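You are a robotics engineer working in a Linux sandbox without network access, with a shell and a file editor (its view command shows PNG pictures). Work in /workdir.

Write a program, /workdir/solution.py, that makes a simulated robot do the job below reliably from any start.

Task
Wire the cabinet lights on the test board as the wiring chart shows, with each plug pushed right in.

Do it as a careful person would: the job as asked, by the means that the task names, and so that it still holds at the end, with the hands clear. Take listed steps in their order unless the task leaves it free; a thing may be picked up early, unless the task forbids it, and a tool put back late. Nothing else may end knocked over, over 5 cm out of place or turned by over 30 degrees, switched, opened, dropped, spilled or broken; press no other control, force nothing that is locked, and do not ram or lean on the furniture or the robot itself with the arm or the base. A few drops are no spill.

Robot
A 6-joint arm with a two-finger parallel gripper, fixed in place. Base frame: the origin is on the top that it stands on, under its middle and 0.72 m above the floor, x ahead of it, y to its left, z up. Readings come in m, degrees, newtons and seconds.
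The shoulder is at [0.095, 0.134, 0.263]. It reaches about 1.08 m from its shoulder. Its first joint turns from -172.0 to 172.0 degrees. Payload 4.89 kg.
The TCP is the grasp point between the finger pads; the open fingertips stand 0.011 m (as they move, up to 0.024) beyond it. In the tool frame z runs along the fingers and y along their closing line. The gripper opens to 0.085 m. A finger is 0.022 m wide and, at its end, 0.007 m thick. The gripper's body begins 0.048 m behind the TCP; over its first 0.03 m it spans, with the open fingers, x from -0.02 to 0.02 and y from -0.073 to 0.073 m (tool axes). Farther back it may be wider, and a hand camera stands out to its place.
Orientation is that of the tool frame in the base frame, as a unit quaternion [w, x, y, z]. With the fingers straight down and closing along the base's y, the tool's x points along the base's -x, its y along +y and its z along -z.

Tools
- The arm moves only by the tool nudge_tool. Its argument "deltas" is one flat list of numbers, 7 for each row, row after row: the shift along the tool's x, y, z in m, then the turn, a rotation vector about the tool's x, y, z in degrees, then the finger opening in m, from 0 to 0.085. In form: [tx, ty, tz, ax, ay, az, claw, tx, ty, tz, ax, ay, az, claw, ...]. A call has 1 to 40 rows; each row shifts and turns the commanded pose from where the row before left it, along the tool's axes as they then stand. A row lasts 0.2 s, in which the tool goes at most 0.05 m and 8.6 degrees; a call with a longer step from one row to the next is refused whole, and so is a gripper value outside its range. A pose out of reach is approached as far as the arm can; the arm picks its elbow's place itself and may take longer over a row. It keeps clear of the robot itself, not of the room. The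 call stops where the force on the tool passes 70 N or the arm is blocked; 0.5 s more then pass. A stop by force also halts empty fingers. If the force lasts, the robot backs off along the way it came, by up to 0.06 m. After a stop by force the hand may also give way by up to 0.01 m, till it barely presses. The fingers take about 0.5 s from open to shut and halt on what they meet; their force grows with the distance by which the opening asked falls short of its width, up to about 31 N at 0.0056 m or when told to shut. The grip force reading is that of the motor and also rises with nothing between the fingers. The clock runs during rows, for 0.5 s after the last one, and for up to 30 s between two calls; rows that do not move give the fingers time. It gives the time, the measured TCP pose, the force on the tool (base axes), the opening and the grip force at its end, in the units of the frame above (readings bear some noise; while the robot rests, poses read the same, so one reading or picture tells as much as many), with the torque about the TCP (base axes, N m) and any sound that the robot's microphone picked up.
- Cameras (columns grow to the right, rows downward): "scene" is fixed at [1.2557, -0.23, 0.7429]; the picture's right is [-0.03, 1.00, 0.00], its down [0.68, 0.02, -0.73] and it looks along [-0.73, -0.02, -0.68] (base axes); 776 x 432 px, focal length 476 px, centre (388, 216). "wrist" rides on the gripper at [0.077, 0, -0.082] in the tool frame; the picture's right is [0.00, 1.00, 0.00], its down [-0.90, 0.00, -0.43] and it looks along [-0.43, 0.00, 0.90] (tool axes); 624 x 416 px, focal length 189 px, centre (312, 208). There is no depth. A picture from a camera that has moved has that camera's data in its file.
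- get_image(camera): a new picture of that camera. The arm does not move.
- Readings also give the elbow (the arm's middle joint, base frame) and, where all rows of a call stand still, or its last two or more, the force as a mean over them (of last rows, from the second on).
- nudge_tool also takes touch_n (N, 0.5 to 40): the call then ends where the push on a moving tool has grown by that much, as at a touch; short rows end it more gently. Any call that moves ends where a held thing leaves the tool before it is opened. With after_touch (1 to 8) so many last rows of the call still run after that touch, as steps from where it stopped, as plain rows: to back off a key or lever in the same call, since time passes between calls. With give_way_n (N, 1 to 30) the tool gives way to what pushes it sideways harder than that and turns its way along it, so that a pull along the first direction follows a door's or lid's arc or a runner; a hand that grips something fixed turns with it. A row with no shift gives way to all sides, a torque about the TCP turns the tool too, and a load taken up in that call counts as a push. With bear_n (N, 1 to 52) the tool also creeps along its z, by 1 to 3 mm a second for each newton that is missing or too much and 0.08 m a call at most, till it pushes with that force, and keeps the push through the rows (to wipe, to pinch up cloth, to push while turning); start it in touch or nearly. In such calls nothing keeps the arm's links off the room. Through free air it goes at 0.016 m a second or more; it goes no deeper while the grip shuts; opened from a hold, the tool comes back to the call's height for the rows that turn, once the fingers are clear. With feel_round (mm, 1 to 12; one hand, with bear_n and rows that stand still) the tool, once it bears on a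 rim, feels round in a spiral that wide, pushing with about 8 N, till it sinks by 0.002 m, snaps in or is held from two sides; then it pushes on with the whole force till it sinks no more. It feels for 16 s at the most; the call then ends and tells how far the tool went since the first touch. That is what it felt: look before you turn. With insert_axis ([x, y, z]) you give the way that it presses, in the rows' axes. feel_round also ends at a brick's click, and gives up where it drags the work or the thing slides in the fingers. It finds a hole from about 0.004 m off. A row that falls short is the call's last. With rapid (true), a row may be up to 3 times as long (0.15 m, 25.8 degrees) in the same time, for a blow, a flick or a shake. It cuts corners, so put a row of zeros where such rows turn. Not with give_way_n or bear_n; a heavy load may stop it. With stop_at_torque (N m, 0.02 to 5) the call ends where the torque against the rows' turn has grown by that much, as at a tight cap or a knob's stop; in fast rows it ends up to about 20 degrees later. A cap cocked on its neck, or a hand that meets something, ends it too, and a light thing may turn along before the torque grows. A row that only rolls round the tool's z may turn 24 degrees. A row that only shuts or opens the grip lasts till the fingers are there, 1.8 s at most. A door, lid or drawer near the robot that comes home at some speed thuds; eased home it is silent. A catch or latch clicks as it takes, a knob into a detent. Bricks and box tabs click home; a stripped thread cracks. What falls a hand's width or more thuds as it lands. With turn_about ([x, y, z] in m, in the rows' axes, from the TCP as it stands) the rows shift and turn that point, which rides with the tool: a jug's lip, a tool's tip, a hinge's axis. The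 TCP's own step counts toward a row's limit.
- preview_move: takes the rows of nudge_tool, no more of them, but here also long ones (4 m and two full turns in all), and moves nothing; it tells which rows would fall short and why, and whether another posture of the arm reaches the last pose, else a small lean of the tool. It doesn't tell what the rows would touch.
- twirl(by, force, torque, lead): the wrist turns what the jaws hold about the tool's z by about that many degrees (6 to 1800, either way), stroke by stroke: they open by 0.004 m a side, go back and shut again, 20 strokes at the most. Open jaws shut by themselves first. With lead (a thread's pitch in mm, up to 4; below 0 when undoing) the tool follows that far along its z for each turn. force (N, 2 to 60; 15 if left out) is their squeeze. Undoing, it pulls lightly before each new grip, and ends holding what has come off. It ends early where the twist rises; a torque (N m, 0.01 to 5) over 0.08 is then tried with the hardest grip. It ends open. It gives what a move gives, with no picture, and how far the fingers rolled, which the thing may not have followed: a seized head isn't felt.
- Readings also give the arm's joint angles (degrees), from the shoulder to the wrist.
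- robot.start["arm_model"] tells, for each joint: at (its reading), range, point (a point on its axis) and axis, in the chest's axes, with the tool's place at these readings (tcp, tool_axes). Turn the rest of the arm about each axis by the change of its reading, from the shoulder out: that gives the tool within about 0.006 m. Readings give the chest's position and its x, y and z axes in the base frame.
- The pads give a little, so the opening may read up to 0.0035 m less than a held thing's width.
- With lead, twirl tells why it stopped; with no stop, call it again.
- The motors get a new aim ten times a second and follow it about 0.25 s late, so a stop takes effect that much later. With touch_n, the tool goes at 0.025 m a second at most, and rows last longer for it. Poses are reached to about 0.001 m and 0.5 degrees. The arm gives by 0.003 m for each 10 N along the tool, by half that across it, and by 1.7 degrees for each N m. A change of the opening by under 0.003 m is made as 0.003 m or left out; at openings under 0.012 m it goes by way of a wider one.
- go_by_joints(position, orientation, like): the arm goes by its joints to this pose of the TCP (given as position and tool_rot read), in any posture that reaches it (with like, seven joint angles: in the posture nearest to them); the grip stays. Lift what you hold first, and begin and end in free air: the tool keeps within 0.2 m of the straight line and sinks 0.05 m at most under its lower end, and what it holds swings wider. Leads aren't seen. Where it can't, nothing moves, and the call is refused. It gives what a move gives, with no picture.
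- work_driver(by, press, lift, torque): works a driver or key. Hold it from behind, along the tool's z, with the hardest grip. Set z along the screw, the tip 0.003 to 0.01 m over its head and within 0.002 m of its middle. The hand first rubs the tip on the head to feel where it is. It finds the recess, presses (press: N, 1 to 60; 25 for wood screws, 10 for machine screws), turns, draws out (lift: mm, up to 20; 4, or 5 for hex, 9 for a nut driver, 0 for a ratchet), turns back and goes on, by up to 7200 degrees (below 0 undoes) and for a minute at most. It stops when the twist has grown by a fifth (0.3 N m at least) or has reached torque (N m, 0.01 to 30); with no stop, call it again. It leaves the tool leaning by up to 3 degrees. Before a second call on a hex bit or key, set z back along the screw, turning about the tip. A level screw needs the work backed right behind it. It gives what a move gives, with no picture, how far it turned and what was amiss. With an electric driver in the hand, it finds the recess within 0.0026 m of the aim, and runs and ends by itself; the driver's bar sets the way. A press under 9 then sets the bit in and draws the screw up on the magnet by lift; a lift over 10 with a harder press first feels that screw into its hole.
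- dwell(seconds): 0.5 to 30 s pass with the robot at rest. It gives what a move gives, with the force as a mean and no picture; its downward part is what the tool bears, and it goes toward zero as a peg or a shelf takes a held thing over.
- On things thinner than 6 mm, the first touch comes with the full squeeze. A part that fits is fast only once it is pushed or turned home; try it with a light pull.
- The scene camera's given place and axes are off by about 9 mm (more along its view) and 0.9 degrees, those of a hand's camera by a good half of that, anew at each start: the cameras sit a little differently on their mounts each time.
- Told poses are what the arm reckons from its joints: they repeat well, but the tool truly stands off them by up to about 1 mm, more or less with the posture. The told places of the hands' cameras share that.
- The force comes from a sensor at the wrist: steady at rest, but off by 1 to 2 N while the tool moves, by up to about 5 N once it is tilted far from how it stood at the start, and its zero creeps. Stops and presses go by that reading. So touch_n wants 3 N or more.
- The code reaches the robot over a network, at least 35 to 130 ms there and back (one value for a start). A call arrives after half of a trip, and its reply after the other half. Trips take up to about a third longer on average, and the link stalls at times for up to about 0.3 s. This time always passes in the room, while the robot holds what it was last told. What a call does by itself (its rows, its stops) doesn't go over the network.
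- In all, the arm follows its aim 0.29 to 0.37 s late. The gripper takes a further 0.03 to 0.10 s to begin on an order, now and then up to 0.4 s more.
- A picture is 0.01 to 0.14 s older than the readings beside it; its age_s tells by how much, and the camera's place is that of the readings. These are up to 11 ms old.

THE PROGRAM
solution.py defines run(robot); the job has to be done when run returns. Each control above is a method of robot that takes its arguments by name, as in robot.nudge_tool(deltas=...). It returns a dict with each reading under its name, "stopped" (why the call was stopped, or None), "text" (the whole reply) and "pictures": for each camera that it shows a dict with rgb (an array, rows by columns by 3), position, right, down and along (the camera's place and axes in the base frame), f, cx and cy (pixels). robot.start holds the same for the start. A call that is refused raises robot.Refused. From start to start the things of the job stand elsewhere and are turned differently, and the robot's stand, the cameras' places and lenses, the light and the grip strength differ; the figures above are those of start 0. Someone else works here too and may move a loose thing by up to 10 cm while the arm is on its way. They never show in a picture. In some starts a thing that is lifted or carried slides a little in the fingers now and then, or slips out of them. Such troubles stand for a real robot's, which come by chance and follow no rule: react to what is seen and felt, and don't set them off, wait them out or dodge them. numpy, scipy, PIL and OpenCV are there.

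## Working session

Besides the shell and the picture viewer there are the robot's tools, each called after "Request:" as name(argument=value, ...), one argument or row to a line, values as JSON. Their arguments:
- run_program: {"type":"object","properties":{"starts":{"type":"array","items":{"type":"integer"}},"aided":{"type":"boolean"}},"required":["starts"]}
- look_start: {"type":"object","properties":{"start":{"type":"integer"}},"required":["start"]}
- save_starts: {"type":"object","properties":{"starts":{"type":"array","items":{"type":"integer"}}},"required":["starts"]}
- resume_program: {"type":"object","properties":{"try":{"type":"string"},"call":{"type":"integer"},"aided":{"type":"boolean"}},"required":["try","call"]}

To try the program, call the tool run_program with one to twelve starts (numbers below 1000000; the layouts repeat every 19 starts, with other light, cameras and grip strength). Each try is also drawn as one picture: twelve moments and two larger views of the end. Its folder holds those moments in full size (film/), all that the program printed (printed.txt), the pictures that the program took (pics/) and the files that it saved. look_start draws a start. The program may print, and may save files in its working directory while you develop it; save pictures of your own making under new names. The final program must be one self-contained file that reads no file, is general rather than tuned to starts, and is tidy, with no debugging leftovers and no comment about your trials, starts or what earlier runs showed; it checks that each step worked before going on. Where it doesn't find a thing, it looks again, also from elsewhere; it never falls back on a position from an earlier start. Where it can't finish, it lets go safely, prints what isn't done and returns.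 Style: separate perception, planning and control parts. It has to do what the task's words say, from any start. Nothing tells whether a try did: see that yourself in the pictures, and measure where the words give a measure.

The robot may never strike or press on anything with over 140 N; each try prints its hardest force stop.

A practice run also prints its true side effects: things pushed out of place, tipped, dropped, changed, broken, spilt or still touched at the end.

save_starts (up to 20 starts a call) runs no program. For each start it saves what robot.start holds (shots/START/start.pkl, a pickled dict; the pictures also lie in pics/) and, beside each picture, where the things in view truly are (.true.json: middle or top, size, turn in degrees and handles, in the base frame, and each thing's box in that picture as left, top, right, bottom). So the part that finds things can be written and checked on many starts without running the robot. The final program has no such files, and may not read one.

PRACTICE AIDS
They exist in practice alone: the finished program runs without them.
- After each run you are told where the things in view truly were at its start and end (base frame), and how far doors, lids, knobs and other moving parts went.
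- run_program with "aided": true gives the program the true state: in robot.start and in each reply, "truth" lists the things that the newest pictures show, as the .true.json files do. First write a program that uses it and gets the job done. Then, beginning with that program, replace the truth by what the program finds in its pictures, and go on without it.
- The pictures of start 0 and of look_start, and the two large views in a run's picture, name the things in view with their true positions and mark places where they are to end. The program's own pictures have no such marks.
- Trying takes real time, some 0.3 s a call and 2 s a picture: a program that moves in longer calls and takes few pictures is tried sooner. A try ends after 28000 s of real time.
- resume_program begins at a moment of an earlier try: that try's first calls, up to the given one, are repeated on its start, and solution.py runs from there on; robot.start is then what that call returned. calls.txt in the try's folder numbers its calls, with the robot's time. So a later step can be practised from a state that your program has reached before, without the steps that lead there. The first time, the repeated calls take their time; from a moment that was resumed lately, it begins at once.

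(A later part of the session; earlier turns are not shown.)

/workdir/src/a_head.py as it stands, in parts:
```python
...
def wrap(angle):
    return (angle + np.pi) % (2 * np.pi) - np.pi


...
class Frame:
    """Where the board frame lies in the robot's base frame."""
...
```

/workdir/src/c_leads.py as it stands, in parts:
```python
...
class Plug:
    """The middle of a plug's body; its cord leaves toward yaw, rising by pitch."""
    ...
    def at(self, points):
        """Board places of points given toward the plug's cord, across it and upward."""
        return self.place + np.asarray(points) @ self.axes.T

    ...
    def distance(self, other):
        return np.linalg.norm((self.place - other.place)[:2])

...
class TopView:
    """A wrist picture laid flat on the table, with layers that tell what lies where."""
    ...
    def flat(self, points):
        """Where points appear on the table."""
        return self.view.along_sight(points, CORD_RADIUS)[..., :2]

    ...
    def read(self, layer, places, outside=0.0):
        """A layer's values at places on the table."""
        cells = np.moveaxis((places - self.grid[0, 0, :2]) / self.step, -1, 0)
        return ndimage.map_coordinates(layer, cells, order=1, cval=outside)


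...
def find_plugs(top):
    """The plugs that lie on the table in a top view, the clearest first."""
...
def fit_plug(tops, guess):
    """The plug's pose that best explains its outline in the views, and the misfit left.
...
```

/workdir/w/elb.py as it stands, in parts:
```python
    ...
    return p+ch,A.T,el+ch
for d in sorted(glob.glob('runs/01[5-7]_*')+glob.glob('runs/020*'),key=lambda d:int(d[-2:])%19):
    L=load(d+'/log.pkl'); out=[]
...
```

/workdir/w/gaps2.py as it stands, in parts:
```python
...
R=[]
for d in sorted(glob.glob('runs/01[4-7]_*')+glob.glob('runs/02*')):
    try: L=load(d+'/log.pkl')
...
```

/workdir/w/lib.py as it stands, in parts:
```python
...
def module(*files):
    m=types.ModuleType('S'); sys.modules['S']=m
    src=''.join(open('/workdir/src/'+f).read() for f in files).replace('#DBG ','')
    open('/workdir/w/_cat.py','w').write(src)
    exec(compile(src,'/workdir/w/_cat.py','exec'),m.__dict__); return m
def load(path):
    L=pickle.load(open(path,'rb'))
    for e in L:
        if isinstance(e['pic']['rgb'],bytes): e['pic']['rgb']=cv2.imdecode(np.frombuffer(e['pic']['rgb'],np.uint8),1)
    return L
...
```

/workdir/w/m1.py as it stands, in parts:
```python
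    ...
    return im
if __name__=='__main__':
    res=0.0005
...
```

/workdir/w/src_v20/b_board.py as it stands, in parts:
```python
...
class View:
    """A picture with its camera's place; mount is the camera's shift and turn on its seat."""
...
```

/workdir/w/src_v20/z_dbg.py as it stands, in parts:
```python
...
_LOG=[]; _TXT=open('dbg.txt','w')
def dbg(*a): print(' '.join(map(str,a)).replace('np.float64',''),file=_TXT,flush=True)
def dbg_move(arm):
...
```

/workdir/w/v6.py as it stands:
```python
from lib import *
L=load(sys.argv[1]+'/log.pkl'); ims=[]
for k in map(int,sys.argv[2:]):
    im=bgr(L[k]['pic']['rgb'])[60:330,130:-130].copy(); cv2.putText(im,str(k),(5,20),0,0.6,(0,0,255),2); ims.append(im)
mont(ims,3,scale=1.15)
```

View /workdir/runs/022_start95/film.png

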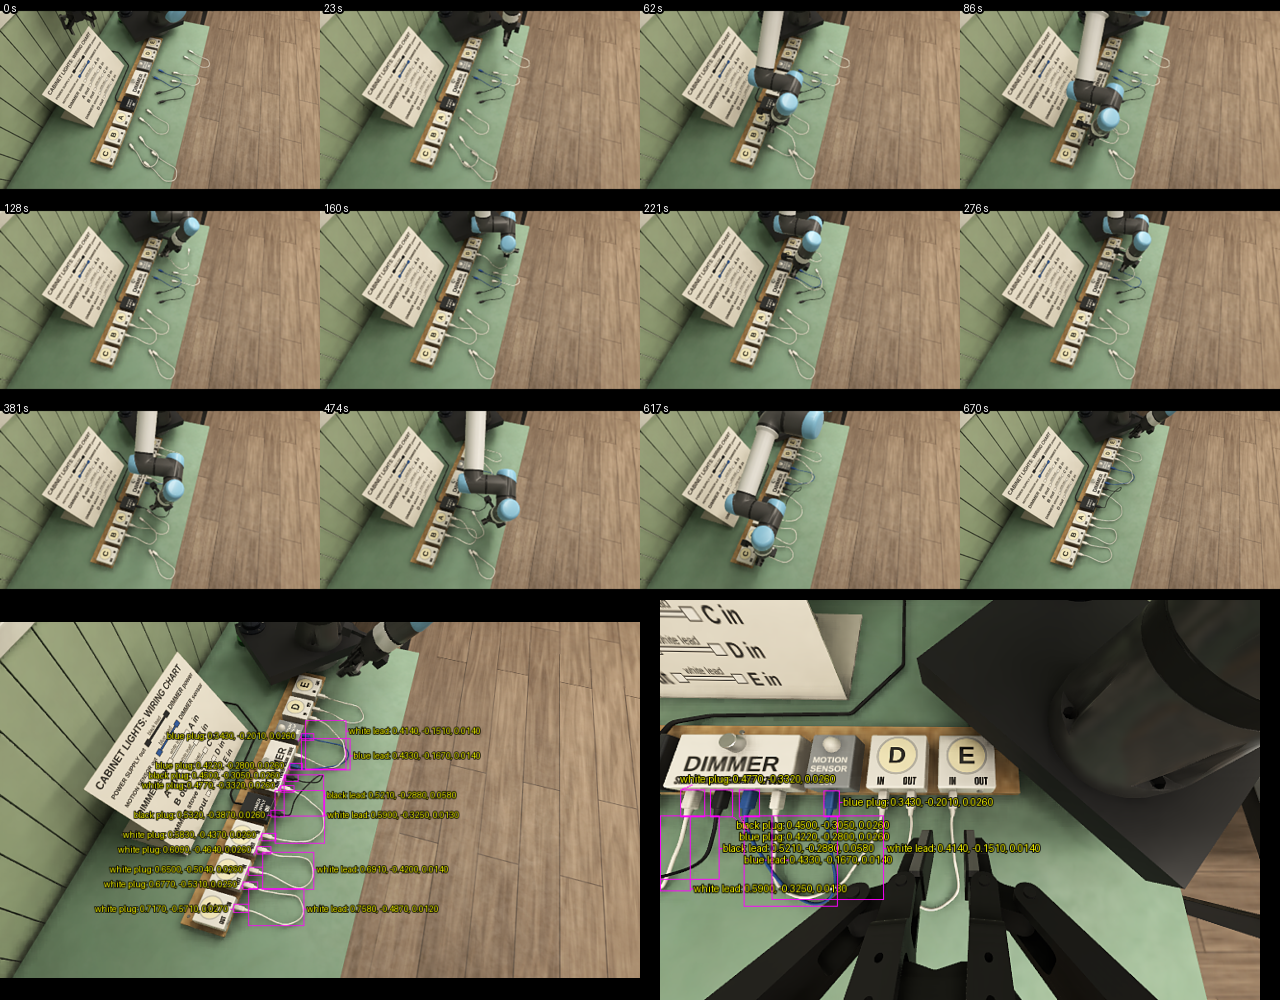

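```bash
cd /workdir; sed -n 432,475p runs/022_start84/dbg.txt | cut -c1-200; grep -n "MOVE 16.9" -A22 runs/022_start95/dbg.txt | cut -c1-200
```

```text
  mv t547.9 [207.2, 101.8, 27.7] ylr 18.8 0.0 -0.1 off [-1.2, -0.4, -0.1] F [0.2, -1.1, 0.2] w 0.0029  
  mv t549.1 [207.7, 102.3, 27.7] ylr 18.8 0.0 -0.1 off [-0.2, 0.2, -0.0] F [0.2, -0.5, 0.4] w 0.0209  
  mv t550.0 [207.3, 101.9, 67.3] ylr 18.8 -0.1 -0.1 off [-0.6, -0.2, -0.4] F [1.0, 0.1, -0.7] w 0.0209  
  mv t552.2 [172.7, 128.5, 183.5] ylr -0.2 0.2 0.2 off [0.7, -0.5, 0.5] F [0.6, 0.2, -0.6] w 0.0209  
  pic 66 wrist
bench 14 bla POWER SUPPLY out-DIMMER power 5/75 | blu DIMMER sensor-MOTION SENSOR out 5/75 | whi B out-C in 5/75 | whi D out-E in 7/10 | whi A out-B in 4/76 | whi A in-DIMMER sink 7/73 | whi D in-(187
MOVE -6.0 white [0.187 0.086 0.006] 60 DIMMER stove
  mv t556.8 [149.7, 118.7, 91.5] ylr 60.2 19.9 0.1 off [0.1, -0.0, 0.3] F [0.5, 0.6, 0.9] w 0.0209  
  pic 67 wrist
  mv t559.3 [236.0, 68.5, 91.4] ylr 60.1 20.0 0.2 off [-0.2, -0.2, 0.2] F [0.8, 0.1, 0.5] w 0.0209  
  pic 68 wrist
close [([186.4, 89.0, 6.0], (-124.5), (0.0), (0.125), ((7.8), (-1.3)))]
crowd None False [20.  0.]
  mv t566.5 [172.6, 68.5, 65.0] ylr -124.5 19.7 0.1 off [0.2, -0.1, -0.4] F [0.1, -0.1, -0.5] w 0.0209  
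  mv t568.4 [177.4, 74.7, 43.1] ylr -124.5 19.7 0.1 off [0.4, -0.6, 0.2] F [0.4, -0.6, -0.3] w 0.0209  
  mv t570.0 [180.1, 80.2, 28.2] ylr -124.5 19.7 0.1 off [-0.0, 0.4, 0.4] F [0.1, -1.2, -0.8] w 0.0209  
  mv t571.2 [180.0, 80.3, 28.3] ylr -124.4 20.3 -0.2 off [-0.1, 0.3, 0.3] F [-0.2, -0.5, -0.5] w 0.0121  
  mv t579.8 [42.8, 57.4, 49.0] ylr -0.2 20.2 0.4 off [0.5, 0.4, 0.4] F [1.8, 0.1, 1.1] w 0.0121  
  mv t580.9 [37.8, 56.8, 48.5] ylr 0.2 19.6 -0.1 off [0.5, -0.2, -0.1] F [5.0, -1.7, 0.2] w 0.0121  
  mv t582.7 [30.6, 56.9, 48.0] ylr 0.2 19.6 -0.1 off [1.1, -0.0, -0.6] F [5.7, -2.0, -1.4] w 0.0121  
  mv t583.8 [29.0, 57.0, 48.6] ylr 0.1 19.3 0.0 off [3.0, 0.1, 0.0] F [11.0, -1.0, -0.7] w 0.0121  
  mv t585.0 [28.8, 57.0, 48.8] ylr 0.1 19.0 0.0 off [6.3, 0.1, 0.2] F [17.1, -1.6, -1.2] w 0.0121  
  mv t586.1 [28.6, 56.9, 49.1] ylr -0.1 18.4 0.2 off [9.6, -0.0, 0.5] F [26.9, 0.8, -3.4] w 0.0121  
  mv t587.2 [28.2, 57.0, 49.4] ylr -0.2 17.9 0.1 off [12.7, 0.1, 0.8] F [35.7, -1.3, -2.6] w 0.0121  
  mv t588.4 [28.0, 57.0, 49.6] ylr -0.2 17.4 0.1 off [16.0, 0.1, 1.0] F [42.3, -1.4, -3.8] w 0.0121  
  mv t589.5 [21.2, 56.8, 50.2] ylr -0.2 17.8 0.2 off [12.7, -0.1, 1.6] F [35.7, -0.7, -2.2] w 0.0121  
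  mv t590.6 [21.0, 56.8, 50.3] ylr -0.2 17.5 0.2 off [16.0, -0.1, 1.7] F [44.5, -1.4, -3.2] w 0.0121  
  mv t591.8 [20.4, 57.1, 50.5] ylr -0.3 17.1 0.2 off [18.9, 0.2, 1.9] F [49.7, -1.4, -4.1] w 0.0121  
  mv t592.9 [19.5, 57.1, 50.9] ylr -0.4 16.7 0.1 off [21.1, 0.2, 2.3] F [56.8, -3.5, -5.4] w 0.0121  
push DIMMER stove [0. 0.] jammed
  mv t595.5 [31.7, 57.7, 48.7] ylr 0.1 19.9 0.1 off [0.2, 0.8, 0.1] F [1.1, 0.3, 0.6] w 0.0121  
  mv t597.0 [44.2, 57.2, 48.2] ylr 0.2 19.9 0.0 off [0.5, 0.3, -0.4] F [-0.2, -0.4, 0.3] w 0.0121  
  mv t598.0 [47.0, 57.0, 48.2] ylr 0.1 19.9 0.1 off [0.7, 0.1, -0.4] F [0.7, -0.3, 0.2] w 0.0121  
  mv t606.4 [201.8, 86.5, 49.7] ylr 0.2 19.9 0.0 off [1.0, 0.5, 0.4] F [0.8, 0.6, 1.2] w 0.0121  
  mv t608.4 [201.9, 86.4, 29.6] ylr 0.2 19.9 0.0 off [0.7, 0.2, 2.6] F [0.5, 0.6, 1.1] w 0.0121 stopped in row 5: the force on the tool changed by as much as was asked; the commanded pose now lies on 
  mv t609.6 [202.0, 86.4, 29.5] ylr 0.2 19.9 0.0 off [0.1, -0.0, -0.1] F [0.6, 0.7, 0.8] w 0.0209  
  mv t610.5 [215.1, 86.1, 67.1] ylr 0.2 19.9 0.0 off [-0.4, -0.3, -0.1] F [0.2, 0.4, 0.5] w 0.0209  
  mv t612.6 [172.0, 129.1, 183.3] ylr -0.0 0.3 0.0 off [0.0, 0.1, 0.3] F [1.5, -0.2, -0.4] w 0.0209  
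  pic 69 wrist
bench 14 bla POWER SUPPLY out-DIMMER power 5/75 | blu DIMMER sensor-MOTION SENSOR out 5/75 | whi B out-C in 5/75 | whi D out-E in 6/16 | whi A out-B in 4/76 | whi A in-DIMMER sink 7/73 | whi D in-(200
MOVE -6.0 white [0.2   0.088 0.006] -172 DIMMER stove
  mv t616.1 [267.7, 125.3, 79.8] ylr 7.5 20.1 0.2 off [0.0, -0.4, 0.0] F [1.4, 0.1, 0.4] w 0.0209  
  pic 70 wrist
  mv t618.6 [280.4, 26.2, 79.5] ylr 7.5 20.1 0.2 off [-0.3, -0.4, -0.3] F [0.9, 0.8, 1.1] w 0.0209  
394:MOVE 16.9 white [ 0.147 -0.343  0.006] -45 C in
395-  mv t512.5 [209.3, -246.8, 99.6] ylr -45.2 20.0 -0.0 off [-0.7, -0.2, -0.6] F [0.8, -0.1, 0.5] w 0.0209  
396-  pic 59 wrist
397-  mv t515.0 [138.9, -316.9, 100.6] ylr -45.2 20.0 -0.0 off [-0.4, 0.4, 0.4] F [0.7, 0.0, 0.0] w 0.0209  
398-  pic 60 wrist
399-close [([150.6, -341.5, 8.7], (135.6), (13.5), (0.01), ((8.7), (13.5)))]
400-crowd plug True [8. 0.]
401-  mv t522.1 [152.2, -343.1, 70.5] ylr 135.5 -5.7 -0.1 off [0.0, -0.1, 0.2] F [-0.1, 0.1, 0.6] w 0.0209  
402-  mv t524.0 [150.9, -341.5, 46.9] ylr 135.5 -5.7 -0.1 off [0.4, -0.1, 0.5] F [0.4, 0.6, 0.3] w 0.0209  
403-  mv t525.6 [149.7, -341.1, 36.8] ylr 135.5 -5.6 -0.1 off [0.3, -0.8, 6.4] F [0.6, 0.5, 1.6] w 0.0209 stopped in row 4: the force on the tool changed by as much as was asked; the commanded pose no
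404-  mv t526.6 [149.4, -341.0, 37.5] ylr 135.5 -5.7 -0.1 off [-0.4, 0.2, -0.3] F [0.4, 0.1, 0.2] w 0.0209  
405-  mv t527.6 [149.5, -341.1, 37.6] ylr 135.5 -5.7 -0.1 off [-0.1, 0.1, -0.1] F [0.4, 0.2, 0.0] w 0.0209  
406-  mv t528.5 [152.6, -343.2, 77.5] ylr 135.5 -5.3 0.1 off [0.2, 0.8, 0.0] F [-0.1, 0.4, 0.2] w 0.0209  
407-  mv t535.7 [172.7, -366.5, 182.5] ylr 0.3 -0.1 -0.3 off [0.7, 0.1, -0.5] F [-0.3, 0.1, -0.2] w 0.0209  
408-  pic 61 wrist
409-bench 14 bla POWER SUPPLY out-DIMMER power 75/5 | blu MOTION SENSOR out-DIMMER sensor 12/68 | whi A out-B in 5/75 | whi D out-E in 5/75 | whi DIMMER stove-D in 16/64 | whi A in-DIMMER sink 8/72 | 
410-MOVE 19.8 white [ 0.169 -0.34   0.006] -30 B out
411-  mv t539.4 [186.7, -323.7, 96.2] ylr -30.0 20.3 -0.1 off [-0.1, 0.4, -0.0] F [0.6, 0.6, 0.2] w 0.0209  
412-  pic 62 wrist
413-  mv t541.9 [237.3, -237.1, 95.6] ylr -30.0 20.2 -0.1 off [0.5, 0.4, -0.6] F [0.3, 0.3, 0.0] w 0.0209  
414-  pic 63 wrist
415-close [([158.9, -340.1, 6.0], (-13.7), (0.0), (0.032), ((5.4), (1.8)))]
416-crowd plug False [8. 0.]
```

```bash
cd /workdir; cat w/v4.py; python3 w/v6.py runs/022_start84 66 67 68 69 70 71
```

```text
from lib import *
S=module('a_head.py','b_board.py','c_leads.py')
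L=load(sys.argv[1]+'/log.pkl'); ims=[]
for k in map(int,sys.argv[2:]):
    e=L[k]; b=S.Bench()
    b.plugs=[S.Plug.seated(s) for s in e['tag'][1]]
    b.update(S.View(e['pic'],S.Frame(*e['frame']),e['mount']))
    im=draw(b.top,b.plugs,b.leads)[:300,90:-90]; cv2.putText(im,str(k),(5,290),0,0.6,(0,0,0),2); ims.append(im)
    print(k,[(p.colour[:3],np.round(p.place[:2]*1000).astype(int).tolist(),round(p.score,2)) for p in b.loose])
mont(ims,2,scale=1.2)
```

View /workdir/w/a.png

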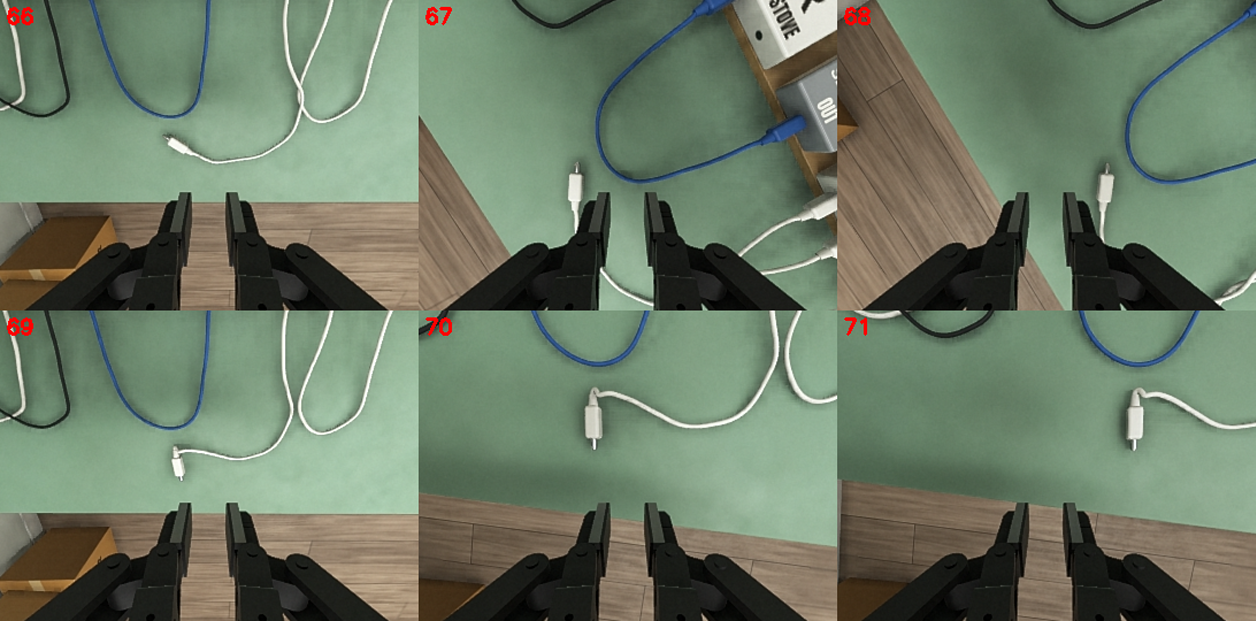

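```bash
cd /workdir; nproc; cat > w/flip.py <<'E'
from lib import *
from multiprocessing import Pool
S=module('a_head.py','b_board.py','c_leads.py')
def one(d):
    cv2.setNumThreads(1)
    try: L=load(d+'/log.pkl')
    except Exception: return []
    out=[]; k=0
    while k<len(L)-1:
        t=L[k]['tag']
        if t and t[0]=='close':
            plug=S.Plug(t[1],np.array(t[2]),t[3])
            tops=[S.TopView(S.View(e['pic'],S.Frame(*e['frame']),e['mount']),plug.place,0.07,0.0005) for e in L[k:k+2]]
            gs=[f for top in tops for f in S.find_plugs(top) if f.colour==plug.colour and f.distance(plug)<0.015]
            fits=[S.fit_plug(tops,g) for g in gs]
            same=[S.fit_plug(tops,S.replace(g,yaw=g.yaw+np.pi)) for g in gs[:1]]
            own=S.fit_plug(tops,plug)
            tail=[float(top.read(top.known,top.flat(plug.at([(0.026,0,0)])))[0]) for top in tops]
            dy=lambda p:round(abs(np.degrees(S.wrap(p.yaw-plug.yaw))))
            out.append((d[5:]+':%d'%k,t[1],[(dy(p),round(m,3)) for p,m in fits],[(dy(p),round(m,3)) for p,m in same],(dy(own[0]),round(own[1],3)),tail))
            k+=1
        k+=1
    return out
if __name__=='__main__':
    with Pool(4) as P: R=sum(P.map(one,sorted(glob.glob('runs/01[5-7]_*')+glob.glob('runs/02*'))),[])
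    pickle.dump(R,open('w/flip.pkl','wb')); print(len(R))
    for r in R:
        if not r[2] or any(a>30 for a,m in r[2]) or r[3][0][1]<min(m for a,m in r[2])+0.02: print(*r)
    print('tail hidden',sum(min(r[5])<0.5 for r in R),sum(max(r[5])<0.5 for r in R))
E
OMP_NUM_THREADS=1 timeout 570 python3 w/flip.py | sed 's/np.float64//g'
```

```text
2
```

```bash
cd /workdir; sed -i 's/Pool(4)/Pool(2)/' w/flip.py; (OMP_NUM_THREADS=1 OPENBLAS_NUM_THREADS=1 python3 w/flip.py | sed 's/np.float64//g' > w/flip.txt) ; cat w/flip.txt
```

```text
Still running in the background as job /tmp/bash_jobs.1000/ec7c87b78a5d (pid 6422).
```

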